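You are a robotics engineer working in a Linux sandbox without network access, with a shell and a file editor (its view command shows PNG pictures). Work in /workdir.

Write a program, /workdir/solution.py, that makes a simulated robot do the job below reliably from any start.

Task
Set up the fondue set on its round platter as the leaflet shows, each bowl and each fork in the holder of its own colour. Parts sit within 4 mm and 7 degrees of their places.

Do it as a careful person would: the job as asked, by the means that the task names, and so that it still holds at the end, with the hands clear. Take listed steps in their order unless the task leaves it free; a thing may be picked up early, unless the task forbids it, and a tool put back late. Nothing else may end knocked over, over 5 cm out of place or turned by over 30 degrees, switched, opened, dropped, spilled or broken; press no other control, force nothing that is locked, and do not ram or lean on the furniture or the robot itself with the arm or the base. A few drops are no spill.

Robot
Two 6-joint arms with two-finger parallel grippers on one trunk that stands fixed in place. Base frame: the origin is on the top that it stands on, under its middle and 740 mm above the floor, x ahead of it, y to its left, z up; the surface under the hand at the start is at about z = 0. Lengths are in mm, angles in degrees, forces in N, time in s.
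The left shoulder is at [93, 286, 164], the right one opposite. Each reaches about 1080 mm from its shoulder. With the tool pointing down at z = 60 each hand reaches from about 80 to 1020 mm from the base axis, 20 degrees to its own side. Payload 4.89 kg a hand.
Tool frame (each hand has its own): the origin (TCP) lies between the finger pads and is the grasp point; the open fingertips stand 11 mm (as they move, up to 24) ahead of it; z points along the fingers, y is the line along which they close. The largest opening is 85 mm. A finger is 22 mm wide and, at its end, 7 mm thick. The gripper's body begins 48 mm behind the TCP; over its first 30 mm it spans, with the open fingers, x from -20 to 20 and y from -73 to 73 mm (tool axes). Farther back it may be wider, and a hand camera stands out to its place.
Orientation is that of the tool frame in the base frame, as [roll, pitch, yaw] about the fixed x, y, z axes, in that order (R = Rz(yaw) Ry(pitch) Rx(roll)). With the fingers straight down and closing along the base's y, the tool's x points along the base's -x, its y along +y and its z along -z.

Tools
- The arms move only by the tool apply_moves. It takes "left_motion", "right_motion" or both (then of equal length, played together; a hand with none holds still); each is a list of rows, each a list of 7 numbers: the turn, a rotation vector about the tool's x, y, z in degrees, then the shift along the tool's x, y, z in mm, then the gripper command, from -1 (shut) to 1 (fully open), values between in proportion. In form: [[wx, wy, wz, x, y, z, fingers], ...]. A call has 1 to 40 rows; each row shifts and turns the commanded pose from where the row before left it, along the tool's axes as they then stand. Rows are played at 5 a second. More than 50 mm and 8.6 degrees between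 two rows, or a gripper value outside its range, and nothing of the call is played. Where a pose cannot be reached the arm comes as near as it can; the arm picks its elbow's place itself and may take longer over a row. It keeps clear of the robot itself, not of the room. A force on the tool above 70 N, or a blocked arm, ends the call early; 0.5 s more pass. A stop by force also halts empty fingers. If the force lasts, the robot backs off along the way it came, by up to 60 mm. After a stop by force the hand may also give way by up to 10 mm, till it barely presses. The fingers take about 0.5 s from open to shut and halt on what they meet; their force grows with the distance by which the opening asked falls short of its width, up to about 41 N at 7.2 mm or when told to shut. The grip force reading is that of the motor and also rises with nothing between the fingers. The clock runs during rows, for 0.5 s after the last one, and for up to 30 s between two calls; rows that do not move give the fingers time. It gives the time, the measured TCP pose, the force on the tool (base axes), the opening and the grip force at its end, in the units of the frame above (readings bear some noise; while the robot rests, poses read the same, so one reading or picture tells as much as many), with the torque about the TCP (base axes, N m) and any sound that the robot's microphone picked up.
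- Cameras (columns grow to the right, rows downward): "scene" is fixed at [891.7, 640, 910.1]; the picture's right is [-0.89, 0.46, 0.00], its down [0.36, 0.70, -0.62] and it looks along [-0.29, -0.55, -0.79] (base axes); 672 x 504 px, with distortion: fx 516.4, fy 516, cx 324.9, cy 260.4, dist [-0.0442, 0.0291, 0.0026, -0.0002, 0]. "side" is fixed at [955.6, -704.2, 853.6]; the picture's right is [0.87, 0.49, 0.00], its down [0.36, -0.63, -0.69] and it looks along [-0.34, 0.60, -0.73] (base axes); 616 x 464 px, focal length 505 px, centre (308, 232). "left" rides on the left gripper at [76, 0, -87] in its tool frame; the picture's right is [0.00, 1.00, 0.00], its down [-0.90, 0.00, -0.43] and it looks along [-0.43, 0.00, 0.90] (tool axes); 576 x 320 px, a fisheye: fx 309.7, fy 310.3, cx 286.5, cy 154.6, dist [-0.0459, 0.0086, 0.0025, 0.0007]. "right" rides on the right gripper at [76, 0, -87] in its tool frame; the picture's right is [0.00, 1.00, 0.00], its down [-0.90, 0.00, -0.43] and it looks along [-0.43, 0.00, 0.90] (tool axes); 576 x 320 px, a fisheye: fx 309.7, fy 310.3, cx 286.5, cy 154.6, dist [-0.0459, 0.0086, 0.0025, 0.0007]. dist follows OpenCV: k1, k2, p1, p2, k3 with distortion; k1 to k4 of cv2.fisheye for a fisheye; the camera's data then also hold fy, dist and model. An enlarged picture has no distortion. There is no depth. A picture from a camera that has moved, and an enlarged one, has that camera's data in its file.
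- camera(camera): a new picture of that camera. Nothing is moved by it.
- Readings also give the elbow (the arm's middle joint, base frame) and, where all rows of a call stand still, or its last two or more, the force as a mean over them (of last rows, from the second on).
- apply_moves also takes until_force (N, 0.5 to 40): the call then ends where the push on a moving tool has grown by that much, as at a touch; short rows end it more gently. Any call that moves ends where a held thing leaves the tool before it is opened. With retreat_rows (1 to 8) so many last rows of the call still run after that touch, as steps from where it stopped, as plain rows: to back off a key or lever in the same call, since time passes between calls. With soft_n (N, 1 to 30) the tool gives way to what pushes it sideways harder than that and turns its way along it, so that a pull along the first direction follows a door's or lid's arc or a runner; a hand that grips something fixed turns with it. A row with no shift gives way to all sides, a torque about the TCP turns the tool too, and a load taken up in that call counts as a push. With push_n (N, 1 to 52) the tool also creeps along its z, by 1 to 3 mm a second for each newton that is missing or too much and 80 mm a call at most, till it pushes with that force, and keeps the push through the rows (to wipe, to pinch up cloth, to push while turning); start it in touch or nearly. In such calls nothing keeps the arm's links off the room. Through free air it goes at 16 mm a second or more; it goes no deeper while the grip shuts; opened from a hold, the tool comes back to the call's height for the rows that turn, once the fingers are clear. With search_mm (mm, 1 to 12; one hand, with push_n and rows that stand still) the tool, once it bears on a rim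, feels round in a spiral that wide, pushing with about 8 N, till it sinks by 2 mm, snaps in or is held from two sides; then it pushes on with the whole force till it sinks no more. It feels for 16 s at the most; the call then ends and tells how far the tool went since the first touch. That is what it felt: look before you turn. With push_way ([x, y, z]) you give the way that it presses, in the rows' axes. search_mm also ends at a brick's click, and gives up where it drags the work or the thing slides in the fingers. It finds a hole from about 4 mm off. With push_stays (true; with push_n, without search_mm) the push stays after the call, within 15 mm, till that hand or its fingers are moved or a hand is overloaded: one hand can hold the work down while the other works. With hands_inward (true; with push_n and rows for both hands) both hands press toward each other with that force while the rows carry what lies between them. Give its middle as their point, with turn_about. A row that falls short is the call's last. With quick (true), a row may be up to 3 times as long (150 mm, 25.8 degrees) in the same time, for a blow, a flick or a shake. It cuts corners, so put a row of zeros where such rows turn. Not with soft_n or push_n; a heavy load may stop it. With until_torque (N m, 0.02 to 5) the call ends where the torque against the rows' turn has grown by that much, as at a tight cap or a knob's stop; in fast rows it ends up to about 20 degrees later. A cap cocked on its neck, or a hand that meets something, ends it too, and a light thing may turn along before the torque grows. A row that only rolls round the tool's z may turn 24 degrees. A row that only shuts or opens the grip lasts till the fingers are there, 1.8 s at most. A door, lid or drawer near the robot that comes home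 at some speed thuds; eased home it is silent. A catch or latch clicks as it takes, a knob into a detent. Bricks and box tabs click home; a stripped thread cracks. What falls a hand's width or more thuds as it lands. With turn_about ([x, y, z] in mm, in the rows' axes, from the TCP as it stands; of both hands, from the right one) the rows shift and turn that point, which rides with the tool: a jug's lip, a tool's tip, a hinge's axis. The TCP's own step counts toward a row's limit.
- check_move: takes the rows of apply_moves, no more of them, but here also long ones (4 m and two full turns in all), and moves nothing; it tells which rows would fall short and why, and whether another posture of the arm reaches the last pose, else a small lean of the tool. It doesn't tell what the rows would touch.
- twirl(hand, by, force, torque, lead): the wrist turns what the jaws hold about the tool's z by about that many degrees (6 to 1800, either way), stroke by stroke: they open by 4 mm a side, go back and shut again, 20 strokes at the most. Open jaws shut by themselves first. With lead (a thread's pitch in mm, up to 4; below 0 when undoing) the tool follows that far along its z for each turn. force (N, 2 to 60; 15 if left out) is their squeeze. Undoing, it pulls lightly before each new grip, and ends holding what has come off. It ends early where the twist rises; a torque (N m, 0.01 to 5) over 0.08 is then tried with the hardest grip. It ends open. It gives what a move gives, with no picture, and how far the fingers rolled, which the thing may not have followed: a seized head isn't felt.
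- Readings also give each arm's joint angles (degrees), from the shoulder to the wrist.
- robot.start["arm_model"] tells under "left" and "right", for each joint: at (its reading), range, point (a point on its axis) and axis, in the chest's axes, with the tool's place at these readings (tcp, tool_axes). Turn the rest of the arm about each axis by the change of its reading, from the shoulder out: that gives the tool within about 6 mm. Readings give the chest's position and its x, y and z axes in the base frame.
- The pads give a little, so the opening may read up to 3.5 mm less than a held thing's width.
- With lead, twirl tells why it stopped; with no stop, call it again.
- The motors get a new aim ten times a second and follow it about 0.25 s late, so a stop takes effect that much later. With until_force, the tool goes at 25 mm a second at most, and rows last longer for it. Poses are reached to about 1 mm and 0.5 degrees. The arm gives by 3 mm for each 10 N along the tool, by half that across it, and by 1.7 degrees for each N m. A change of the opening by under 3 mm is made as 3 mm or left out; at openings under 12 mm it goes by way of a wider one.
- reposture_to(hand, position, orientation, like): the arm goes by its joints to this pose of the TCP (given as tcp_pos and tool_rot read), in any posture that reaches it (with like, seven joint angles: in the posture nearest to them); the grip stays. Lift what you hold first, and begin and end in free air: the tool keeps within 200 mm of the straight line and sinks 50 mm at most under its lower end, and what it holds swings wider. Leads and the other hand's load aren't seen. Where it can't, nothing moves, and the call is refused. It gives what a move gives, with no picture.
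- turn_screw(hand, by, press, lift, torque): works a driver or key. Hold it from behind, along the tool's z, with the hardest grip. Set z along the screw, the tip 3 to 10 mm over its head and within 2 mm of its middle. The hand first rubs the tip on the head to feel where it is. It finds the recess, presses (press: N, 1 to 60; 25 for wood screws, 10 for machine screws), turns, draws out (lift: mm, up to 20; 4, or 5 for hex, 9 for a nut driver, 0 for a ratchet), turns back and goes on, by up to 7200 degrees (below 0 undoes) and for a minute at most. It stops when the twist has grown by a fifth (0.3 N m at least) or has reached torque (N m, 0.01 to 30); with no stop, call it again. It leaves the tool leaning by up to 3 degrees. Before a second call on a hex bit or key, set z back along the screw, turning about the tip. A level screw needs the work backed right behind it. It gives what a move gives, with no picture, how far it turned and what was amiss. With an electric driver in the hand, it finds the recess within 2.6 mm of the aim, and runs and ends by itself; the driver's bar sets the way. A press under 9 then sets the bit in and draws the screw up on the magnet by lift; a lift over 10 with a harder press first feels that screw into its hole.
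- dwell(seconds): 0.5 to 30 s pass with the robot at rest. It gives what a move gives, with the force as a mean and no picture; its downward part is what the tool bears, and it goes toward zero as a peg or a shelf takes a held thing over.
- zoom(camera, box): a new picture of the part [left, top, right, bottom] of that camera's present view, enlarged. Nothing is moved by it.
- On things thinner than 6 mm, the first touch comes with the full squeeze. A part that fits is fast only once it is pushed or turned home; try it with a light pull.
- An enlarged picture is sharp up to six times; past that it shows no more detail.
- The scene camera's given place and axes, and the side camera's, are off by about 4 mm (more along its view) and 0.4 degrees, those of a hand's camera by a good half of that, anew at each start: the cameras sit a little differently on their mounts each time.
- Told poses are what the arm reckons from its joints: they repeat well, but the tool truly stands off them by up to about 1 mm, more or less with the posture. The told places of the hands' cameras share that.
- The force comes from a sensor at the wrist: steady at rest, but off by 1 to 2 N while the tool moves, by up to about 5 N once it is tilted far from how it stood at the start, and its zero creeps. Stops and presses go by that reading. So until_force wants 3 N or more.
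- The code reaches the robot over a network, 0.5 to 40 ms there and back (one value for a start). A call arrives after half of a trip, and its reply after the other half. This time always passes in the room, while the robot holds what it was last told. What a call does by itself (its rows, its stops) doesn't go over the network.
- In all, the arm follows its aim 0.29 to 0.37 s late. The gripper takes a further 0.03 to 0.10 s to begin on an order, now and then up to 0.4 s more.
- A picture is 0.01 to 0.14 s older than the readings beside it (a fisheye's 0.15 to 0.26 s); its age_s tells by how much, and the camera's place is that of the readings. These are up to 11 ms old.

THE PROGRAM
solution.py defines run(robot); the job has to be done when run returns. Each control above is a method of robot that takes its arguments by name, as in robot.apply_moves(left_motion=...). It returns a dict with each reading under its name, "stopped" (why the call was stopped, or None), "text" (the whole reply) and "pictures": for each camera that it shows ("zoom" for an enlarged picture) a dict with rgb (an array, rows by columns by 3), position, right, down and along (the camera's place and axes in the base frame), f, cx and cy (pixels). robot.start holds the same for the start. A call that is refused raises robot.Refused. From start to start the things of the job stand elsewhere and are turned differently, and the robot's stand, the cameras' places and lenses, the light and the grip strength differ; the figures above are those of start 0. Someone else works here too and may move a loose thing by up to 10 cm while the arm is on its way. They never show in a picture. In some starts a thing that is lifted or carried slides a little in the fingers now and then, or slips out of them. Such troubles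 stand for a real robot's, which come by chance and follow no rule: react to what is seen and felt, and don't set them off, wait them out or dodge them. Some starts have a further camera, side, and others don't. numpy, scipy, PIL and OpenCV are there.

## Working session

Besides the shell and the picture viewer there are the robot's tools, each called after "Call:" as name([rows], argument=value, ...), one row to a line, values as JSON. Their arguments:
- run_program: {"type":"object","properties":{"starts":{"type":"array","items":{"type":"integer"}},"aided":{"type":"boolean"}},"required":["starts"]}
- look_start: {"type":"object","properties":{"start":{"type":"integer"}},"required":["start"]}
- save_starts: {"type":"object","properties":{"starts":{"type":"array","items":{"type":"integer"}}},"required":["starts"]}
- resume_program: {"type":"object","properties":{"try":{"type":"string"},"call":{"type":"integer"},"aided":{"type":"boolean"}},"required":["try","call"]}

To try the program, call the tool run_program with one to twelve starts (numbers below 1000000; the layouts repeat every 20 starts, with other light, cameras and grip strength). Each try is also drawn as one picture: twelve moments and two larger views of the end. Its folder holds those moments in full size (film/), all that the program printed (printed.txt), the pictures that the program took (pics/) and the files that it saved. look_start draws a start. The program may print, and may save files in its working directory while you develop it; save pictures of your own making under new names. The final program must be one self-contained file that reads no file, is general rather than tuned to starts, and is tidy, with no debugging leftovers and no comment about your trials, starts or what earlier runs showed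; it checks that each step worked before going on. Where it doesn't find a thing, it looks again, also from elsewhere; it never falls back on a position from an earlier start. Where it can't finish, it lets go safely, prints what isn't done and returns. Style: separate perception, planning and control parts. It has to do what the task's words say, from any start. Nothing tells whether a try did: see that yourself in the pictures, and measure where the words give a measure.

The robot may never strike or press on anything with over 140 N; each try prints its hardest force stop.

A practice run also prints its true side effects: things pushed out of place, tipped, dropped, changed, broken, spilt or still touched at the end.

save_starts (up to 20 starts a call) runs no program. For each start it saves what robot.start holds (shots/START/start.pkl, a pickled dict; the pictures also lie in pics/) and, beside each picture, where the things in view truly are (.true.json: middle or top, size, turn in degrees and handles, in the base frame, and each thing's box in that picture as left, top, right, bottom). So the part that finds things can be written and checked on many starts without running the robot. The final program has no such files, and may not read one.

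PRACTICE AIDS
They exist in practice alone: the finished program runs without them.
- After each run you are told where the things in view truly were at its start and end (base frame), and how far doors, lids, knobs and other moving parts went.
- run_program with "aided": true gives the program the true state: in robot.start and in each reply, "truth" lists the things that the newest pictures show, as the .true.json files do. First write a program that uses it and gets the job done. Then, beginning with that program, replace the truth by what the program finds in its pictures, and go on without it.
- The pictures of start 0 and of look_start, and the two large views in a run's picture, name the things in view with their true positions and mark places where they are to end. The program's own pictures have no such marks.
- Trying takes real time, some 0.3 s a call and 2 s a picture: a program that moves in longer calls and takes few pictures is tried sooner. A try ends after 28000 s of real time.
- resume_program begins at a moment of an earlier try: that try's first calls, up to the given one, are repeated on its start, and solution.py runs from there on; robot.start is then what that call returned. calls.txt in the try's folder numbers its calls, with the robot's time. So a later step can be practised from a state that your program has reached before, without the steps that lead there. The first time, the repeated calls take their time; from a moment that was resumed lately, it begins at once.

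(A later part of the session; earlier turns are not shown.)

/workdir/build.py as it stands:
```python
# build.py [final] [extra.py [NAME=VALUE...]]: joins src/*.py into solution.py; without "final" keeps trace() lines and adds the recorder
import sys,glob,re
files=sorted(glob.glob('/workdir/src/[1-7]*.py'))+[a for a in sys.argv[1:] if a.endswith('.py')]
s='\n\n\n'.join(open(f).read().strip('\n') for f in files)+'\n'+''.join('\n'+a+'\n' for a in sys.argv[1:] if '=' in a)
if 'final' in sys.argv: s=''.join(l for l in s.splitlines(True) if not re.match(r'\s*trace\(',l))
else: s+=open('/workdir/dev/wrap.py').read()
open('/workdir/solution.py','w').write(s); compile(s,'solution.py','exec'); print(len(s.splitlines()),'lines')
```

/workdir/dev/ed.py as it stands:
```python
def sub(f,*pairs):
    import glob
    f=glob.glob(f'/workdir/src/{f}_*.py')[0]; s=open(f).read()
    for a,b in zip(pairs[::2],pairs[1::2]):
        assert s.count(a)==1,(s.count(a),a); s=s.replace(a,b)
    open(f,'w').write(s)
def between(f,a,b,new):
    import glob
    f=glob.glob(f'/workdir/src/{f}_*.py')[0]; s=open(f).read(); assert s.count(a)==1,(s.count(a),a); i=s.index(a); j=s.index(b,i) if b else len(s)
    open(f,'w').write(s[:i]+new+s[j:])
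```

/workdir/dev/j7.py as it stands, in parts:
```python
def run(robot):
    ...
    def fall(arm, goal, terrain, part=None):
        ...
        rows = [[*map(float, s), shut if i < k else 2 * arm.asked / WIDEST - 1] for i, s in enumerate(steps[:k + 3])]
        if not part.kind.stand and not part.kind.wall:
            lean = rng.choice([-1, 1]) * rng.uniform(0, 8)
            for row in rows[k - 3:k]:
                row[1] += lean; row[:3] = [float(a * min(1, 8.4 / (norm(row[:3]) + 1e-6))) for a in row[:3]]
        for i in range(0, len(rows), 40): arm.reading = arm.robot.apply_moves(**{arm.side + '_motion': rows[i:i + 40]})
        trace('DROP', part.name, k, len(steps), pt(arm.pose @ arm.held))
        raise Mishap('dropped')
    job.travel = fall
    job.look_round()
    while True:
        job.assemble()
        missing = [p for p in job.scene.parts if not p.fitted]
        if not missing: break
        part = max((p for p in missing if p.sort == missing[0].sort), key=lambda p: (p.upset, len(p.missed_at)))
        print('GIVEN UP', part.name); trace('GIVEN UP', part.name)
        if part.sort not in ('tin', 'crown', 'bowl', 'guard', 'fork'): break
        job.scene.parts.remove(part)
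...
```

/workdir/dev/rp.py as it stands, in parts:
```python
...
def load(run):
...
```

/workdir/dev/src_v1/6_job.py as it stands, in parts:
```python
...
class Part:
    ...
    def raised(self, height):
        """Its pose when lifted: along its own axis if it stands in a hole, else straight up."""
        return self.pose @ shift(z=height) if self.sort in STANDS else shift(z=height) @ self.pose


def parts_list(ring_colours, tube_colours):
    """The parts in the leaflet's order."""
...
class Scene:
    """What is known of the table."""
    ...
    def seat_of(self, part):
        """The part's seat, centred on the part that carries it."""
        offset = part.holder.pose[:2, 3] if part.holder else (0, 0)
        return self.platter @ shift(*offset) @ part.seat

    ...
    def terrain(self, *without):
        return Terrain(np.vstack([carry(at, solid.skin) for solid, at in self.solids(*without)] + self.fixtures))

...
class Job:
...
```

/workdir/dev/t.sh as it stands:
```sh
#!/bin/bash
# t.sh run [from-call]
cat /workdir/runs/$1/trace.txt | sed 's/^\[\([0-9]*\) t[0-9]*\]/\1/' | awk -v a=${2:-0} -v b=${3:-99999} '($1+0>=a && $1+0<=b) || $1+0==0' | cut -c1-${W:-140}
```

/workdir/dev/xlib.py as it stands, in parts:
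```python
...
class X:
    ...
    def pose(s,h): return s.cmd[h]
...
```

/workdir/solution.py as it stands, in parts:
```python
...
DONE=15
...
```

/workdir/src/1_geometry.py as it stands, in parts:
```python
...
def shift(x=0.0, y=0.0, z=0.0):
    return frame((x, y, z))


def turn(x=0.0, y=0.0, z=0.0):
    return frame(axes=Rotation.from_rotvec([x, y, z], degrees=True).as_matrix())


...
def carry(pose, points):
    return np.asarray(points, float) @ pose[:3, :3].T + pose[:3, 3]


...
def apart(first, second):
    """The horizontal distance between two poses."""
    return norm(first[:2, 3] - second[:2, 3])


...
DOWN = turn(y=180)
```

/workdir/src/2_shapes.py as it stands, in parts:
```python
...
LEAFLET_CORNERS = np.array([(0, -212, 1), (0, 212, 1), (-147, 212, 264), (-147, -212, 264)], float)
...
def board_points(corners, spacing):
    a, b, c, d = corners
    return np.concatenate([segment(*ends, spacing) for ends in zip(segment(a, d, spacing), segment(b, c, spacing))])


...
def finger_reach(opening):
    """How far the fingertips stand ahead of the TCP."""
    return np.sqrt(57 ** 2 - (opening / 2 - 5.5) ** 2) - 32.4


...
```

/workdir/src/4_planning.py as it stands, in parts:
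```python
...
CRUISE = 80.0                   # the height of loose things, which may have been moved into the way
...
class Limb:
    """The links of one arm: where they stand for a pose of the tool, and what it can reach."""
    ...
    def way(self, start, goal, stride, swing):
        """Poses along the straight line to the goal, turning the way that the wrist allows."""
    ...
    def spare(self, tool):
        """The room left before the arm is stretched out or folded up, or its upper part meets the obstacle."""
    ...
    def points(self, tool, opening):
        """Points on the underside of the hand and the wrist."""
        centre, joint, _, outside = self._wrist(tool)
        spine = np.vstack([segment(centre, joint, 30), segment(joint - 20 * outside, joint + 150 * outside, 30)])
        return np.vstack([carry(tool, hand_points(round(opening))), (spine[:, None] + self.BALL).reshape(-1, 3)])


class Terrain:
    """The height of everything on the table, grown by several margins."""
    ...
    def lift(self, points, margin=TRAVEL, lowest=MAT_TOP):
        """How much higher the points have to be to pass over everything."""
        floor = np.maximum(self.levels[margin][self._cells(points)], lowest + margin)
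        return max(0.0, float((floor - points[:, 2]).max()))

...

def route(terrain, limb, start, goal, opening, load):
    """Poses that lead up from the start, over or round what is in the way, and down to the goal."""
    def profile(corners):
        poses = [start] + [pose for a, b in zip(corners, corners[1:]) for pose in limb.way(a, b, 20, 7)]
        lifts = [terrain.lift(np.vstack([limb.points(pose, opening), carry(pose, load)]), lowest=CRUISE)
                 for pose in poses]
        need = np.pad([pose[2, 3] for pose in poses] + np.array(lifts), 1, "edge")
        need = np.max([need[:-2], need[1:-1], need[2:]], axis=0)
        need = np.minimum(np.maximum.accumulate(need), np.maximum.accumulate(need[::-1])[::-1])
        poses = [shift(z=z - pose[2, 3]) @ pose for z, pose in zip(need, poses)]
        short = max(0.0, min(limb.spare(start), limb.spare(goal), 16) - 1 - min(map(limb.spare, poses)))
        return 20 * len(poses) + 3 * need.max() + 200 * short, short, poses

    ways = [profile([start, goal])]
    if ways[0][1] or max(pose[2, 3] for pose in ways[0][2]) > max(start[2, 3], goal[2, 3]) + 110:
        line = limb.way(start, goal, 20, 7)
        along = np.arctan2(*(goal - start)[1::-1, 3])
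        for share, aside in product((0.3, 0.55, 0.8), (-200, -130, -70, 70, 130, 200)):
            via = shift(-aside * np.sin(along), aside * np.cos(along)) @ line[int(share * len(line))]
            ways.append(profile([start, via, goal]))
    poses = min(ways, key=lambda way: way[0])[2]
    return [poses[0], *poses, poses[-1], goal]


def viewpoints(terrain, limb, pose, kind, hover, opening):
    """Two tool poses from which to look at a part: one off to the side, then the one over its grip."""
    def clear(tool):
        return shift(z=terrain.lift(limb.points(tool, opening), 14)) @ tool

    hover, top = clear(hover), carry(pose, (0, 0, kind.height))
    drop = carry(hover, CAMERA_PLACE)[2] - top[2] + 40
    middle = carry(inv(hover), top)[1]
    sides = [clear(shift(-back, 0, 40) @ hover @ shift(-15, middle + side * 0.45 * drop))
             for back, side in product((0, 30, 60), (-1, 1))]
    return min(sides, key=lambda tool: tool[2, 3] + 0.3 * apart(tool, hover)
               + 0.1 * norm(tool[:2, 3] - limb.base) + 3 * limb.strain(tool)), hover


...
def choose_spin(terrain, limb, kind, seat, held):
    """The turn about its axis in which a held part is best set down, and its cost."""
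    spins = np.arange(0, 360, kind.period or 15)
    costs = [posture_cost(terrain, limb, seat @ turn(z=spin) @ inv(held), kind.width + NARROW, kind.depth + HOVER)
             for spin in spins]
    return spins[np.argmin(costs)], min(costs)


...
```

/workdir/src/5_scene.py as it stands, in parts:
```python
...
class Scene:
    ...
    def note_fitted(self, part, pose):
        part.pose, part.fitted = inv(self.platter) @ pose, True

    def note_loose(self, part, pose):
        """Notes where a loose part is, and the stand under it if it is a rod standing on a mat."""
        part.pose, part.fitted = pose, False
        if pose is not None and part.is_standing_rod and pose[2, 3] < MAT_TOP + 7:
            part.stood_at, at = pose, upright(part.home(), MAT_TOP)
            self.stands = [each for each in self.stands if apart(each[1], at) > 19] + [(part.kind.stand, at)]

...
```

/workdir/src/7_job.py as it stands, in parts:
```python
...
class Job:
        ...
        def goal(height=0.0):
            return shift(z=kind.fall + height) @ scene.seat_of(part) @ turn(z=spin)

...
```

View /workdir/v/a.png

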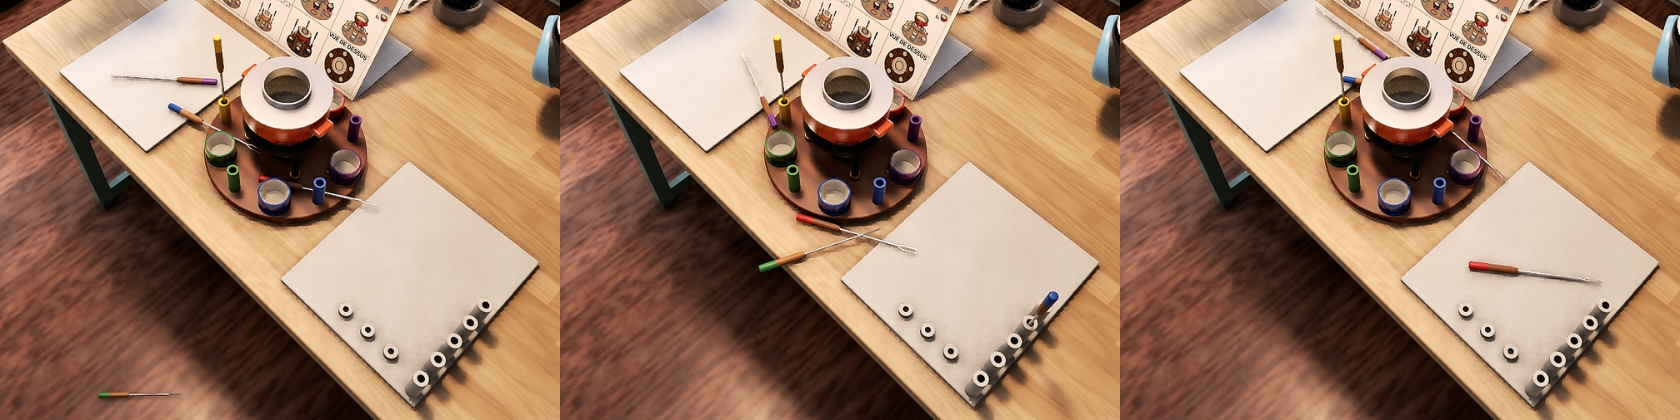

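```bash
cd /workdir && python3 - <<'E'
exec(open('dev/ed.py').read())
between(4,'def route(','def viewpoints(','''def route(terrain, limb, start, goal, opening, load):
    """Poses that lead up from the start, round or over what is in the way, and down to the goal.

    They keep low and back from the table's front edge, so that a thing that slips has not far to fall.
    """
    def height(pose):
        margin = 8 if apart(pose, start) < 30 else Terrain.TRAVEL
        return pose[2, 3] + max(terrain.lift(limb.points(pose, opening), lowest=CRUISE),
                                terrain.lift(carry(pose, load), margin, CRUISE))

    def profile(corners):
        poses = [start] + [pose for a, b in zip(corners, corners[1:]) for pose in limb.way(a, b, 20, 7)]
        need = np.pad([height(pose) for pose in poses], 1, "edge")
        need = np.max([need[:-2], need[1:-1], need[2:]], axis=0)
        poses = [shift(z=z - pose[2, 3]) @ pose for z, pose in zip(need, poses)]
        short = max(0.0, min(limb.spare(start), limb.spare(goal), 16) - 1 - min(map(limb.spare, poses)))
        outward = sum(max(0.0, pose[0, 3] - 640) for pose in poses)
        return 20 * len(poses) + 3 * need.max() + 0.2 * outward + 200 * short, short, poses

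    ways = [profile([start, goal])]
    if ways[0][1] or max(pose[2, 3] for pose in ways[0][2]) > max(start[2, 3], goal[2, 3]) + 90:
        line = limb.way(start, goal, 20, 7)
        along = np.arctan2(*(goal - start)[1::-1, 3])
        for share, aside in product((0.3, 0.55, 0.8), (-200, -130, -70, 70, 130, 200)):
            via = shift(-aside * np.sin(along), aside * np.cos(along)) @ line[int(share * len(line))]
            ways.append(profile([start, via, goal]))
    poses = min(ways, key=lambda way: way[0])[2]
    return [poses[0], *poses, poses[-1], goal]


''')
sub(4,'return max(0.0, float((floor - points[:, 2]).max()))','return float((floor - points[:, 2]).max(initial=0))')
E
cat > dev/routes.py <<'E'
exec(open('/workdir/dev/rp.py').read())
limb=Limb((93,286))
s=pickle.load(open('/workdir/shots/0/start.pkl','rb')); limb=Limb(s['arm_model']['left']['point'][0][:2])
for PL in ((530,5,0),(572,8,-2)):
    sc=Scene(); sc.platter=shift(*PL[:2])@turn(z=PL[2])
    sc.parts=parts_list(['red','yellow','green','blue','purple'],['green','blue','purple','red','yellow'])
    sc.parts[-5:]=sorted(sc.parts[-5:],key=lambda p:sc.seat_of(p)[1,3])
    for p in sc.parts[:14]: p.pose,p.fitted=p.seat,True
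    sc.leaflet=[carry(shift(354.6,-196.2)@turn(z=1.6),LEAFLET_CORNERS)]; limb.obstacle=board_points(sc.leaflet[0],15)
    X=dict(yellow=542.5,green=694.6,purple=657,blue=581,red=619.6)
    for p in sc.parts[14:]: sc.note_loose(p,shift(X[p.colour]+18,442,7))
    grip=shift(z=180)@DOWN@shift(z=8-finger_reach(13))
    for p in sc.parts[14:]:
        sc.note_loose(p,shift(X[p.colour],442,11.6)@turn(y=5)); held=inv(grip); k=p.kind
        spin,c=choose_spin(sc.terrain(p),limb,k,sc.seat_of(p),held)
        t=time.time(); way=route(sc.terrain(p),limb,p.raised(82)@grip,shift(z=78)@sc.seat_of(p)@turn(z=spin)@grip,12.5,carry(held,k.hull))
        print(p.colour,round(time.time()-t,1),' '.join('%d,%d,%d'%tuple((w@held)[:3,3]) for w in way[1::3]), 'max',int(max((w@held)[2,3] for w in way)))
        sc.note_fitted(p,sc.seat_of(p))
E
python3 dev/routes.py
```

```text
yellow 0.5 549,442,93 567,386,102 586,329,102 604,273,102 623,216,102 641,159,102 659,102,102 677,44,104 696,-13,103 653,-46,102 611,-80,104 568,-114,104 max 104
red 0.4 626,442,93 605,388,104 584,335,102 563,281,102 542,226,102 521,172,102 500,116,202 478,61,203 457,5,203 435,-50,203 428,-69,100 max 203
green 0.1 701,442,93 695,386,104 689,329,102 684,273,102 678,216,102 672,158,102 666,101,102 660,43,104 656,4,104 max 104
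purple 0.1 664,442,93 633,395,104 602,349,102 572,302,102 541,255,102 510,207,102 479,159,102 448,111,104 428,79,104 max 104
blue 0.1 588,442,93 584,384,102 581,325,102 577,265,102 574,205,102 570,145,104 568,124,100 max 104
yellow 0.4 549,442,93 571,387,102 593,332,102 616,277,102 638,221,102 660,166,102 682,110,102 704,53,104 726,-2,104 686,-39,104 646,-76,104 606,-113,104 max 104
red 0.4 626,442,93 609,387,104 591,332,102 574,277,102 556,221,102 539,165,102 521,109,202 503,52,203 485,-4,203 467,-62,104 max 203
green 0.1 701,442,93 701,383,102 700,324,102 700,264,102 700,205,102 699,145,102 698,84,102 698,23,104 697,3,100 max 104
purple 0.1 664,442,93 636,392,104 609,342,102 582,291,102 555,241,102 527,189,102 500,137,102 472,85,104 max 104
blue 0.1 588,442,93 593,384,102 598,326,102 603,267,102 608,207,102 613,146,104 615,126,100 max 104
```

```bash
cd /workdir && cat > /tmp/r2.py <<'E'
s=open('/workdir/dev/routes.py').read()
s=s.replace("limb=Limb((93,286))","""limb=Limb((93,286))
src=open('/workdir/src/4_planning.py').read(); a=src.index('def route('); b=src.index('def viewpoints(')
exec(src[a:b].replace('    poses = min(ways','    if DBG: print([(int(w[0]),int(w[1]),int(max(p[2,3] for p in w[2]))) for w in ways])\\n    poses = min(ways'))""")
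s=s.replace("        t=time.time();","        DBG=p.colour=='red'; print(spin) if DBG else 0; t=time.time();")
exec(s)
E
python3 /tmp/r2.py | grep -B2 "^red"
```

```text
90
[(1782, 0, 400), (2060, 0, 440), (1980, 0, 440), (1940, 0, 440), (1870, 0, 415), (1999, 0, 415), (2253, 0, 415), (2040, 0, 440), (1980, 0, 440), (1940, 0, 439), (1868, 0, 415), (1915, 0, 415), (2122, 0, 415), (2080, 0, 440), (2000, 0, 440), (1954, 0, 437), (1888, 0, 415), (1928, 0, 415), (2702, 3, 415)]
red 0.3 626,442,93 605,388,104 584,335,102 563,281,102 542,226,102 521,172,102 500,116,202 478,61,203 457,5,203 435,-50,203 428,-69,100 max 203
--
90
[(1761, 0, 400), (2040, 0, 440), (1960, 0, 440), (1920, 0, 440), (1864, 0, 415), (2010, 0, 415), (2283, 0, 415), (2020, 0, 440), (1960, 0, 440), (1914, 0, 438), (1848, 0, 415), (1948, 0, 415), (2179, 0, 415), (2060, 0, 440), (1980, 0, 439), (1924, 0, 434), (1868, 0, 415), (1909, 0, 415), (5782, 18, 415)]
red 0.3 626,442,93 609,387,104 591,332,102 574,277,102 556,221,102 539,165,102 521,109,202 503,52,203 485,-4,203 467,-62,104 max 203
```

```bash
cd /workdir && sed -i 's/margin = 8 if apart(pose, start) < 30 else/margin = 8 if apart(pose, start) < 60 else/' src/4_planning.py && python3 /tmp/r2.py | grep -B1 "^red"
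```

```text
[(1782, 0, 400), (2018, 0, 426), (1932, 0, 424), (1820, 0, 399), (1870, 0, 415), (1999, 0, 415), (2253, 0, 415), (1998, 0, 425), (1562, 0, 300), (1819, 0, 399), (1868, 0, 415), (1915, 0, 415), (2122, 0, 415), (2032, 0, 423), (1582, 0, 300), (1542, 0, 300), (1888, 0, 415), (1928, 0, 415), (2702, 3, 415)]
red 0.4 626,442,93 598,394,102 570,346,102 541,298,102 513,249,102 485,200,102 457,151,102 428,101,104 399,51,104 412,0,102 424,-51,104 428,-69,100 max 104
--
[(1761, 0, 400), (1998, 0, 426), (1912, 0, 424), (1799, 0, 399), (1864, 0, 415), (2010, 0, 415), (2283, 0, 415), (1978, 0, 425), (1542, 0, 300), (1798, 0, 399), (1848, 0, 415), (1948, 0, 415), (2179, 0, 415), (1642, 0, 300), (1562, 0, 300), (1522, 0, 300), (1868, 0, 415), (1909, 0, 415), (5782, 18, 415)]
red 0.4 626,442,93 601,392,102 575,343,102 550,293,102 525,243,102 500,192,102 474,142,102 449,90,104 437,39,102 452,-11,104 467,-62,104 max 104
```

```bash
cd /workdir && cat >> dev/wrap.py <<'E'
_calibrate = Job.calibrate
def _saving(self, arm, sweep):
    views = _calibrate(self, arm, sweep); _pk.dump({a.side: (a.mount, a.white) for a in self.arms}, open('cal.pkl', 'wb')); return views
Job.calibrate = _saving
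E
python3 - <<'E'
s=open('/workdir/dev/j7.py').read()
s=s.replace("    job.travel = fall\n","    job.travel = fall; job.TRIES = globals().get('TRIES', 9); job.SWEEP_SHIFTS = job.SWEEP_SHIFTS[:globals().get('SWEEPS', 3)]\n")
open('/workdir/dev/j7.py','w').write(s)
E
cat > dev/fd.sh <<'E'
#!/bin/bash
# fork dropper for 025_start14@329
cd /workdir; python3 build.py dev/res.py dev/j7.py "RUN='025_start14'" DONE=14 "PL=(572.4,8,-2.2)" SEED=$1 "CHANCE=dict(fork=1)" TRIES=5 SWEEPS=2
E
chmod +x dev/fd.sh; dev/fd.sh 1
```

```text
2179 lines
```

Call:
resume_program(try="025_start14", call=329, aided=true)

```text
refused: try: one of 042_start5, 043_start308, 043_start312, 043_start304, 043_start306, 043_start310, 043_start302, 044_start302, 045_start302, 046_start302, 047_start302, 048_start302
```

```bash
cd /workdir && head -3 runs/048_start302/calls.txt; tail -2 runs/048_start302/calls.txt; python3 build.py dev/j7.py SEED=1 "CHANCE=dict(fork=1)" TRIES=5 SWEEPS=2
```

```text
1 1.3 s apply_moves
2 4.4 s apply_moves
3 5.5 s apply_moves
399 793.2 s apply_moves
400 793.2 s zoom
2148 lines
```

Call:
run_program(starts=[14,4], aided=true)

```text
start 14: the program ran to its end; ended at 8854 s after 4047 calls; force stops 0; side effects: fo fork yellow on the floor; fo fork green on the floor; picture: runs/049_start14/film.png
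truly, at the start (base frame, mm): fondue platter middle [573.0, 8.0, 41.0], turned 88.0 degrees; burner cup middle [423.0, -208.0, 29.0], turned 90.0 degrees; fuel gel tin middle [510.0, -205.0, 23.0], turned 90.0 degrees; burner crown middle [729.0, -386.0, 15.0], turned -104.0 degrees; trivet leg middle [680.0, 292.0, 59.0], turned 90.0 degrees; trivet leg middle [680.0, 338.0, 59.0], turned 90.0 degrees; trivet leg middle [680.0, 384.0, 59.0], turned 90.0 degrees; trivet ring middle [633.0, -255.0, 17.0], turned 90.0 degrees; fondue pan middle [475.0, -365.0, 48.0], turned 135.0 degrees; splash guard middle [465.0, 355.0, 25.0], turned 90.0 degrees; sauce bowl middle [507.0, 214.0, 30.0], turned 90.0 degrees; fondue fork middle [629.0, 442.0, 119.0], turned 90.0 degrees; sauce bowl middle [585.0, 379.0, 30.0], turned 103.0 degrees; fondue fork middle [553.0, 442.0, 119.0], turned 90.0 degrees; sauce bowl middle [680.0, 214.0, 30.0], turned 90.0 degrees; fondue fork middle [705.0, 442.0, 119.0], turned 90.0 degrees
truly, at the end (base frame, mm): fondue platter middle [573.0, 8.0, 41.0], turned 88.0 degrees; burner cup middle [573.0, 7.0, 39.0], turned 58.0 degrees; fuel gel tin middle [572.0, 6.0, 37.0], turned 107.0 degrees; burner crown middle [573.0, 8.0, 58.0], turned -64.0 degrees; trivet leg middle [505.0, 11.0, 69.0], turned 103.0 degrees; trivet leg middle [604.0, -52.0, 69.0], turned -17.0 degrees; trivet leg middle [609.0, 65.0, 69.0], turned -77.0 degrees; trivet ring middle [571.0, 8.0, 109.0], turned 87.0 degrees; fondue pan middle [574.0, 7.0, 144.0], turned -92.0 degrees; splash guard middle [574.0, 8.0, 186.0], turned 60.0 degrees; sauce bowl middle [454.0, 12.0, 40.0], turned 117.0 degrees; fondue fork middle [493.0, 73.0, 28.0], turned -179.0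 degrees; sauce bowl middle [531.0, -103.0, 40.0], turned 128.0 degrees; fondue fork middle [1350.0, -567.0, -734.0], turned -127.0 degrees; sauce bowl middle [666.0, -66.0, 40.0], turned 68.0 degrees; fondue fork middle [1320.0, 571.0, -734.0], turned -119.0 degrees
yellow fork: dropped
yellow fork: it was not found
yellow fork: it was not found
red fork: dropped
red fork: it is not where it was seen
red fork: it is not where it was seen
green fork: dropped
green fork: it is not where it was seen
green fork: it was not found
purple fork: dropped
blue fork: dropped
blue fork: it is not where it was seen
blue fork: it was not found
yellow fork: it was not found
yellow fork: it was not found
GIVEN UP red fork
yellow fork: it was not found
yellow fork: it was not found
yellow fork: it was not found
green fork: it is not where it was seen
green fork: it is not where it was seen
green fork: it was not found
purple fork: the fingers do not hold it
blue fork: it was not found
blue fork: it is not where it was seen
blue fork: it is not where it was seen
yellow fork: it was not found
yellow fork: it was not found
GIVEN UP green fork
yellow fork: it was not found
yellow fork: it was not found
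yellow fork: it was not found
blue fork: it was not found
blue fork: it is not where it was seen
blue fork: it is wedged in
yellow fork: it was not found
yellow fork: it was not found
GIVEN UP blue fork
yellow fork: it was not found
yellow fork: it was not found
yellow fork: it was not found
yellow fork: it was not found
yellow fork: it was not found
GIVEN UP yellow fork
GIVEN UP purple fork
calls 4047 sim 8853.6 cpu 15223

start 4: the program ran to its end; ended at 5194 s after 2440 calls; force stops 0; side effects: fo fork yellow on the floor; fo fork green on the floor; fo fork purple on the floor; picture: runs/049_start4/film.png
truly, at the start (base frame, mm): fondue platter middle [530.0, 5.0, 41.0], turned 90.0 degrees; burner cup middle [423.0, -208.0, 29.0], turned 90.0 degrees; fuel gel tin middle [510.0, -205.0, 23.0], turned 90.0 degrees; burner crown middle [713.0, -415.0, 20.0], turned -41.0 degrees; trivet leg middle [680.0, 292.0, 59.0], turned 90.0 degrees; trivet leg middle [680.0, 338.0, 59.0], turned 90.0 degrees; trivet leg middle [680.0, 384.0, 59.0], turned 90.0 degrees; trivet ring middle [633.0, -255.0, 17.0], turned 90.0 degrees; fondue pan middle [475.0, -365.0, 48.0], turned 135.0 degrees; splash guard middle [439.0, 365.0, 25.0], turned -86.0 degrees; sauce bowl middle [507.0, 214.0, 30.0], turned 90.0 degrees; fondue fork middle [629.0, 442.0, 119.0], turned 90.0 degrees; sauce bowl middle [560.0, 316.0, 30.0], turned -84.0 degrees; fondue fork middle [553.0, 442.0, 119.0], turned 90.0 degrees; sauce bowl middle [680.0, 214.0, 30.0], turned 90.0 degrees; fondue fork middle [705.0, 442.0, 119.0], turned 90.0 degrees
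truly, at the end (base frame, mm): fondue platter middle [530.0, 5.0, 41.0], turned 90.0 degrees; burner cup middle [530.0, 4.0, 39.0], turned 105.0 degrees; fuel gel tin middle [529.0, 3.0, 37.0], turned 112.0 degrees; burner crown middle [530.0, 4.0, 58.0], turned 47.0 degrees; trivet leg middle [564.0, -54.0, 69.0], turned 60.0 degrees; trivet leg middle [462.0, 5.0, 69.0], turned -15.0 degrees; trivet leg middle [564.0, 64.0, 69.0], turned -75.0 degrees; trivet ring middle [528.0, 4.0, 109.0], turned 90.0 degrees; fondue pan middle [531.0, 5.0, 144.0], turned -90.0 degrees; splash guard middle [531.0, 6.0, 186.0], turned -122.0 degrees; sauce bowl middle [411.0, 6.0, 40.0], turned -61.0 degrees; fondue fork middle [422.0, -65.0, 130.0], turned -37.0 degrees; sauce bowl middle [494.0, -108.0, 40.0], turned -177.0 degrees; fondue fork middle [1009.0, -130.0, -734.0], turned 48.0 degrees; sauce bowl middle [626.0, -65.0, 40.0], turned 70.0 degrees; fondue fork middle [1106.0, -248.0, -734.0], turned -126.0 degrees
guard: the left hand fell short by 282 mm (stopped in row 9 (left hand): the held thing left the tool; the commanded pose is now the measured one)
yellow fork: dropped
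yellow fork: it was not found
yellow fork: it was not found
red fork: dropped
red fork: the right hand fell short by 34 mm (stopped in row 5 (right hand): the arm was blocked; the commanded pose is now the measured one)
green fork: dropped
green fork: it is not where it was seen
green fork: it is not where it was seen
purple fork: dropped
purple fork: it was not found
purple fork: it was not found
blue fork: dropped
yellow fork: it was not found
yellow fork: it was not found
GIVEN UP green fork
yellow fork: it was not found
yellow fork: it was not found
yellow fork: it was not found
red fork: it does not sit in its place
purple fork: it was not found
purple fork: it was not found
purple fork: it was not found
yellow fork: it was not found
yellow fork: it was not found
GIVEN UP yellow fork
purple fork: it was not found
purple fork: it was not found
purple fork: it was not found
purple fork: it was not found
purple fork: it was not found
GIVEN UP purple fork
calls 2440 sim 5193.7 cpu 6272
```

```bash
cd /workdir && cp runs/049_start14/cal.pkl dev/cal_049_start14.pkl && cp runs/049_start4/cal.pkl dev/cal_049_start4.pkl && grep -h "DROP\|MISHAP guard" runs/049_start14/trace.txt runs/049_start4/trace.txt | cut -c1-150; grep -n "grip yellow fork" runs/049_start14/trace.txt runs/049_start4/trace.txt | head -4; du -sh runs/049*
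```

```text
[351 t704] DROP yellow fork 21 37 (711.8 35.0 104.6 h-33.0 t1.3)
[550 t1141] DROP red fork 19 34 (456.7 108.1 104.2 h-39.7 t1.4)
[757 t1602] DROP green fork 3 27 (700.3 366.6 102.2 h-5.7 t4.2)
[960 t2046] DROP purple fork 11 25 (556.3 240.7 102.1 h-21.7 t2.1)
[1195 t2570] DROP blue fork 15 20 (616.2 126.0 104.9 h-35.5 t0.3)
[321 t634] MISHAP guard the left hand fell short by 282 mm (stopped in row 9 (left hand): the held thing left the tool; the commanded pose is now the 
[423 t816] DROP yellow fork 20 37 (677.2 44.2 105.1 h-30.1 t1.6)
[622 t1250] DROP red fork 31 35 (428.7 -68.6 103.8 h-54.0 t0.3)
[869 t1800] DROP green fork 19 27 (662.0 62.6 102.0 h-26.2 t0.8)
[1076 t2252] DROP purple fork 12 27 (530.8 239.1 102.7 h-20.5 t2.3)
[1275 t2678] DROP blue fork 9 21 (577.8 261.1 101.2 h-36.9 t2.5)
runs/049_start14/trace.txt:218:[341 t677] grip yellow fork (559.7 441.6 203.1 h0.0 t0.0) 0.0
runs/049_start14/trace.txt:220:[345 t688] grip yellow fork (559.7 442.0 206.0 h0.0 t5.0) -5.0
runs/049_start4/trace.txt:273:[413 t790] grip yellow fork (561.9 442.1 207.3 h0.0 t0.0) 0.0
runs/049_start4/trace.txt:275:[417 t801] grip yellow fork (560.5 441.9 207.3 h0.0 t5.2) -5.0
1.3G	runs/049_start14
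831M	runs/049_start4
```

View /workdir/runs/049_start14/film.png

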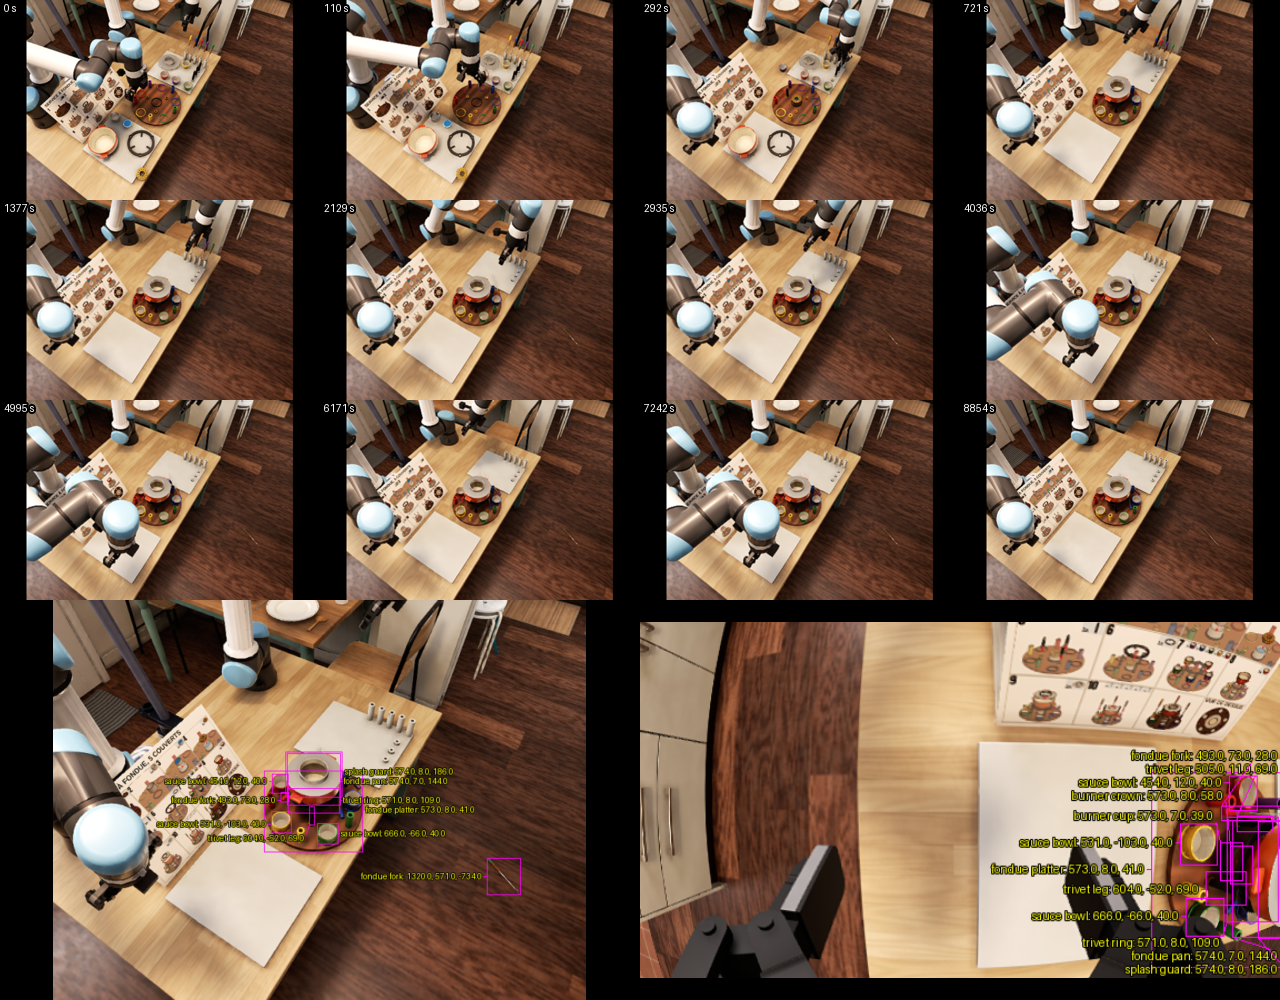

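```bash
cd /workdir && W=150 dev/t.sh 049_start14 940 4100 | grep "purple fork\|shoved\|presented\|lay down\|laid\|at grip\|confirm\|lifted" | grep -v "there?" | head -60
```

```text
948   spot purple fork 0 (675.0 441.9 11.5 h-0.0 t0.0) 0.44 0.99
950 grip purple fork (675.0 441.9 208.1 h-0.0 t0.0) 0.0
954 inspect purple fork (656.5 441.7 11.4 h0.0 t5.0) [52.6 56. ] 0.99
954 grip purple fork (673.6 441.8 207.2 h0.0 t5.0) -5.0
956 at grip False [-0.  -0.6  0.4]
957   confirm (-0.4 -0.1 -0.0 h-0.0 t0.2) 0.47 0.98
959 lifted 12.3
960 DROP purple fork 11 25 (556.3 240.7 102.1 h-21.7 t2.1)
960 MISHAP purple fork dropped
991   spot purple fork 2 (537.4 268.8 16.3 h-45.3 t89.7) 0.35 0.7
1021   spot purple fork 2 (540.4 270.8 3.6 h-46.6 t90.4) 0.31 0.68
1021   spot purple fork 2 (543.7 269.2 -0.7 h-47.2 t88.4) 0.31 0.77
1023 grip purple fork (681.9 120.0 25.4 h-47.2 t1.6) 2094.77
1027 inspect purple fork (537.5 262.6 11.3 h-44.3 t91.7) [40.1 38. ] 0.99
1027 grip purple fork (639.7 162.8 26.7 h-44.3 t38.3) 1489.87
1031 inspect purple fork (540.9 266.2 25.0 h-45.9 t95.6) [39.6 45.6] 0.99
1031 grip purple fork (646.8 156.8 30.6 h-45.9 t5.6) 1471.53
1035 inspect purple fork (540.4 266.5 25.3 h-45.8 t95.5) [38.7 44.2] 0.99
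1035 grip purple fork (646.8 164.7 31.3 h-44.4 t28.5) 1353.13
1039 inspect purple fork (540.5 267.0 26.3 h-45.9 t95.2) [41.1 45.6] 0.99
1039 grip purple fork (653.8 157.7 32.0 h-44.5 t38.3) 1272.35
1043 shoved (701.2 110.7 27.0 h-136.0 t0.0) [697.2 136.4  27. ] [701.2 110.9  29.6]
1072   spot purple fork 2 (541.4 266.9 23.6 h-45.6 t94.0) 0.31 0.58
1102   spot purple fork 2 (538.4 269.6 15.8 h-45.6 t90.6) 0.35 0.72
1104 grip purple fork (639.3 166.5 36.7 h-45.6 t39.4) 1250.38
1108 inspect purple fork (537.0 267.2 12.5 h-45.0 t90.7) [40.4 45.7] 0.99
1108 grip purple fork (639.1 165.2 33.0 h-45.0 t39.3) 1341.48
1112 inspect purple fork (541.2 267.6 24.7 h-46.2 t95.1) [39.5 46.8] 0.99
1112 grip purple fork (654.0 157.9 31.0 h-44.8 t37.9) 1300.01
1116 inspect purple fork (541.7 267.7 28.5 h-46.2 t96.2) [38.5 43.5] 0.99
1116 grip purple fork (654.4 157.8 31.8 h-44.6 t38.9) 1284.69
1120 inspect purple fork (541.4 267.7 27.4 h-46.2 t95.9) [38.9 44.8] 0.99
1120 grip purple fork (654.2 157.8 31.2 h-44.6 t38.7) 1285.35
1124 shoved (701.4 111.0 25.4 h-136.2 t0.0) [697.4 136.7  25.4] [701.4 110.2  29.4]
1153   spot purple fork 2 (540.3 270.8 17.7 h-46.4 t89.7) 0.28 0.61
1153   spot purple fork 2 (548.0 270.5 -5.8 h-49.2 t83.4) 0.26 0.74
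1183   spot purple fork 2 (541.4 267.6 20.7 h-45.6 t92.7) 0.32 0.57
1191 at grip False [ 0.1 -0.7  0.1]
1192   confirm (-0.4 0.5 -0.0 h0.0 t0.3) 0.53 0.98
1194 lifted 12.3
1226   spot purple fork 2 (541.9 270.0 16.6 h-46.4 t90.4) 0.35 0.7
1256   spot purple fork 2 (543.3 270.1 16.9 h-46.9 t89.5) 0.28 0.58
1256   spot purple fork 2 (535.6 257.7 56.7 h-43.0 t104.7) 0.23 0.69
1293   spot purple fork 2 (540.5 272.1 21.9 h-46.4 t92.7) 0.32 0.56
1323   spot purple fork 2 (538.4 274.4 20.1 h-46.4 t91.1) 0.36 0.54
1323   spot purple fork 2 (540.9 271.7 15.7 h-46.5 t88.8) 0.34 0.68
1356   spot purple fork 2 (541.5 270.7 21.4 h-46.3 t92.2) 0.3 0.6
1386   spot purple fork 2 (544.9 268.5 25.5 h-47.1 t96.4) 0.33 0.62
1419   spot purple fork 2 (539.5 273.0 17.5 h-46.4 t90.6) 0.36 0.7
1449   spot purple fork 2 (544.1 270.3 16.0 h-47.5 t88.4) 0.26 0.6
1449   spot purple fork 2 (550.2 271.3 -6.4 h-49.9 t83.9) 0.26 0.65
1482   spot purple fork 2 (544.3 269.6 3.2 h-47.0 t90.1) 0.3 0.58
1512   spot purple fork 2 (539.7 272.6 17.8 h-46.4 t90.6) 0.35 0.72
1545   spot purple fork 2 (542.1 271.4 19.8 h-47.0 t90.9) 0.28 0.65
1545   spot purple fork 2 (548.7 271.8 -3.9 h-49.7 t85.0) 0.26 0.7
1575   spot purple fork 2 (542.4 269.8 22.6 h-46.3 t93.5) 0.32 0.57
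1608   spot purple fork 2 (541.2 271.2 17.3 h-46.4 t90.8) 0.36 0.74
1638   spot purple fork 2 (547.0 273.5 -2.8 h-49.0 t87.1) 0.29 0.76
1638   spot purple fork 2 (547.1 273.7 -3.9 h-49.2 t86.4) 0.29 0.77
1671   spot purple fork 2 (544.9 268.2 25.9 h-47.1 t96.7) 0.32 0.6
```

```bash
cd /workdir && W=150 dev/t.sh 049_start4 610 2500 | grep -v "there?\|board\|stock\|spot [ygp]\|platter" | grep -v "yellow\|green\|purple" | head -90
```

```text
610   spot red fork 0 (637.6 442.2 11.5 h-0.0 t0.0) 0.4 0.99
610   spot blue fork 0 (599.9 442.0 10.6 h0.0 t0.0) 0.47 0.99
612 grip red fork (637.6 442.2 208.1 h-0.0 t0.0) 0.0
616 inspect red fork (618.4 441.5 12.0 h0.0 t5.3) [47.6 49.6] 0.99
616 grip red fork (636.5 442.0 207.7 h0.0 t5.3) -5.0
618 at grip False [-0.8  0.3  0.8]
619   confirm (-0.4 0.2 0.1 h0.0 t0.1) 0.43 0.97
621 lifted 12.3
621 seat (429.0 -70.1 218.4 h-53.9 t0.4) 0.0
622 DROP red fork 31 35 (428.7 -68.6 103.8 h-54.0 t0.3)
622 MISHAP red fork dropped
653   spot red fork 2 (353.6 -65.0 0.1 h-36.3 t85.1) 0.28 1.0
653   spot red fork 2 (357.7 -60.3 1.2 h-38.0 t84.9) 0.33 1.0
653   spot blue fork 0 (599.7 442.4 10.2 h0.0 t0.0) 0.37 0.99
683   spot red fork 2 (357.7 -60.0 1.9 h-38.0 t84.7) 0.37 1.0
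683   spot blue fork 0 (599.3 442.4 6.8 h0.0 t0.0) 0.42 0.99
683 grip red fork (516.4 -184.3 37.2 h-38.0 t5.3) 84.56
687 inspect red fork (357.9 -59.8 2.4 h-38.0 t85.1) [35.1 40.1] 0.99
687 grip red fork (516.9 -184.2 36.3 h-38.0 t4.9) 79.55
690 at grip False [ 0.4  0.2 -1.1]
691   confirm (0.1 0.2 0.3 h0.0 t0.0) 0.39 0.79
694 lifted 12.3
694 lay down (443.2 -403.4 18.4 h-0.0 t90.0) (646.7 -403.4 36.1 h-0.0 t0.1) 0.0
696     laid [-0.3 -0.7  0.4]
728   spot red fork 2 (443.1 -405.0 18.4 h-0.0 t89.4) 0.34 0.99
728   spot red fork 2 (443.5 -407.9 14.3 h0.0 t90.3) 0.4 0.99
728   spot blue fork 0 (600.4 442.0 10.2 h-0.0 t0.0) 0.43 0.99
758   spot red fork 2 (442.9 -404.9 18.4 h-0.0 t89.8) 0.38 0.99
758   spot red fork 2 (442.8 -404.9 19.9 h-0.0 t90.3) 0.38 0.99
758   spot blue fork 0 (598.2 442.1 9.9 h-0.0 t0.0) 0.36 0.99
758 grip red fork (593.9 -405.1 39.6 h-0.0 t0.8) 0.09
762 inspect red fork (443.3 -410.7 14.6 h0.5 t89.7) [47.5 39.8] 0.99
762 grip red fork (594.2 -409.7 35.8 h0.5 t0.8) -4.91
765 at grip False [-0.5  0.2 -0.7]
766   confirm (-0.1 1.6 0.2 h0.0 t0.0) 0.46 0.85
769 lifted 12.0
770 presented (586.4 -120.0 104.6 h29.7 t0.6) [ 569.3 -129.5  256.3]
770 grip red fork (588.0 -118.8 301.1 h-15.3 t0.6) 3.36
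774 inspect red fork (583.5 -120.5 102.6 h29.7 t0.8) [36.2 29. ] 0.99
774 grip red fork (586.1 -120.1 299.1 h-15.3 t0.8) 7.45
776 at grip False [-0.4 -0.7 -0.2]
777   confirm (-0.2 0.4 0.3 h0.0 t0.2) 0.24 0.98
780 MISHAP red fork the right hand fell short by 34 mm (stopped in row 5 (right hand): the arm was blocked; the commanded pose is now the measured one
793     gap True [ 0.5 -0.4 -1.1]
797     walls [ 1.   2.3 -1.1] [ 0.6 -1.1 -1.1] [-0.   0.4 -1.5] [-0.3 -0.  -0. ] 12.3
827   spot red fork 0 (613.0 452.0 11.1 h0.0 t0.0) 0.42 0.86
827   spot blue fork 0 (600.0 446.0 10.4 h-0.0 t0.0) 0.41 0.99
857   spot red fork 0 (613.2 452.1 10.5 h-0.0 t0.0) 0.39 0.86
857   spot blue fork 0 (600.0 446.2 10.6 h-0.0 t0.0) 0.56 0.99
865 at grip False [ 0.1 -0.3 -0.2]
866   confirm (-0.0 0.2 0.1 h0.0 t0.1) 0.42 0.98
868 lifted 12.3
868 seat (656.4 5.0 219.3 h-29.8 t0.1) 0.0
900   spot red fork 0 (613.5 451.9 6.8 h0.0 t0.0) 0.32 0.77
900   spot red fork 2 (623.9 441.2 11.8 h-0.1 t4.3) 0.33 0.85
900   spot red fork 2 (624.2 442.0 10.9 h-0.1 t4.2) 0.35 0.83
900   spot blue fork 0 (598.4 445.8 9.0 h-0.0 t0.0) 0.44 0.99
930   spot red fork 0 (612.6 452.1 10.6 h-0.0 t0.0) 0.41 0.85
930   spot blue fork 0 (600.0 446.0 10.5 h0.0 t0.0) 0.43 0.99
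967   spot red fork 0 (612.5 451.7 11.0 h-0.0 t0.0) 0.35 0.86
967   spot blue fork 0 (599.9 445.9 10.8 h0.0 t0.0) 0.52 0.99
997   spot red fork 0 (613.0 452.1 9.8 h-0.0 t0.0) 0.32 0.77
997   spot red fork 2 (623.9 440.7 11.8 h-0.1 t4.4) 0.32 0.82
997   spot red fork 2 (624.3 441.4 10.8 h-0.1 t4.3) 0.34 0.82
997   spot blue fork 0 (598.5 445.7 9.0 h0.0 t0.0) 0.44 0.99
1034   spot red fork 0 (612.4 452.1 11.0 h-0.0 t0.0) 0.4 0.85
1034   spot blue fork 0 (599.9 446.1 10.3 h-0.0 t0.0) 0.42 0.99
1064   spot red fork 0 (612.8 451.9 10.5 h0.0 t0.0) 0.37 0.86
1064   spot blue fork 0 (600.0 446.1 10.6 h0.0 t0.0) 0.53 0.99
1072 at grip False [ 0.  -0.9  0.8]
1073   confirm (-0.2 0.2 0.3 h0.0 t0.1) 0.44 0.98
1075 lifted 12.3
1075 seat (428.7 79.1 218.4 h-35.8 t0.1) 0.0
1107   spot red fork 0 (613.1 451.7 7.6 h0.0 t0.0) 0.32 0.75
1107   spot red fork 2 (623.4 441.1 12.0 h-0.1 t4.3) 0.34 0.84
1107   spot blue fork 0 (598.1 445.6 10.2 h0.0 t0.0) 0.44 0.99
1137   spot red fork 0 (612.6 452.3 10.1 h-0.0 t0.0) 0.42 0.85
1137   spot blue fork 0 (600.0 446.2 10.0 h-0.0 t0.0) 0.45 0.99
1170   spot red fork 0 (612.9 451.4 7.6 h0.0 t0.0) 0.33 0.76
1170   spot blue fork 0 (600.2 446.1 10.7 h0.0 t0.0) 0.46 0.99
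1200   spot red fork 0 (612.7 451.8 10.9 h-0.0 t0.0) 0.33 0.74
1200   spot red fork 2 (623.6 440.8 12.1 h-0.1 t4.3) 0.34 0.81
1200   spot red fork 2 (623.8 441.3 12.2 h-0.1 t4.3) 0.34 0.81
1200   spot blue fork 0 (598.2 445.5 10.6 h-0.0 t0.0) 0.44 0.99
1233   spot red fork 0 (612.4 451.9 10.9 h-0.0 t0.0) 0.39 0.85
1233   spot blue fork 0 (599.8 446.1 10.3 h0.0 t0.0) 0.41 0.99
1263   spot red fork 0 (612.8 451.8 10.3 h-0.0 t0.0) 0.38 0.87
1263   spot blue fork 0 (600.1 446.0 10.6 h0.0 t0.0) 0.55 0.99
1265 grip blue fork (600.1 446.0 207.2 h30.0 t0.0) 14.83
1269 inspect blue fork (580.4 441.3 12.4 h0.1 t5.5) [49.8 57.5] 0.99
```

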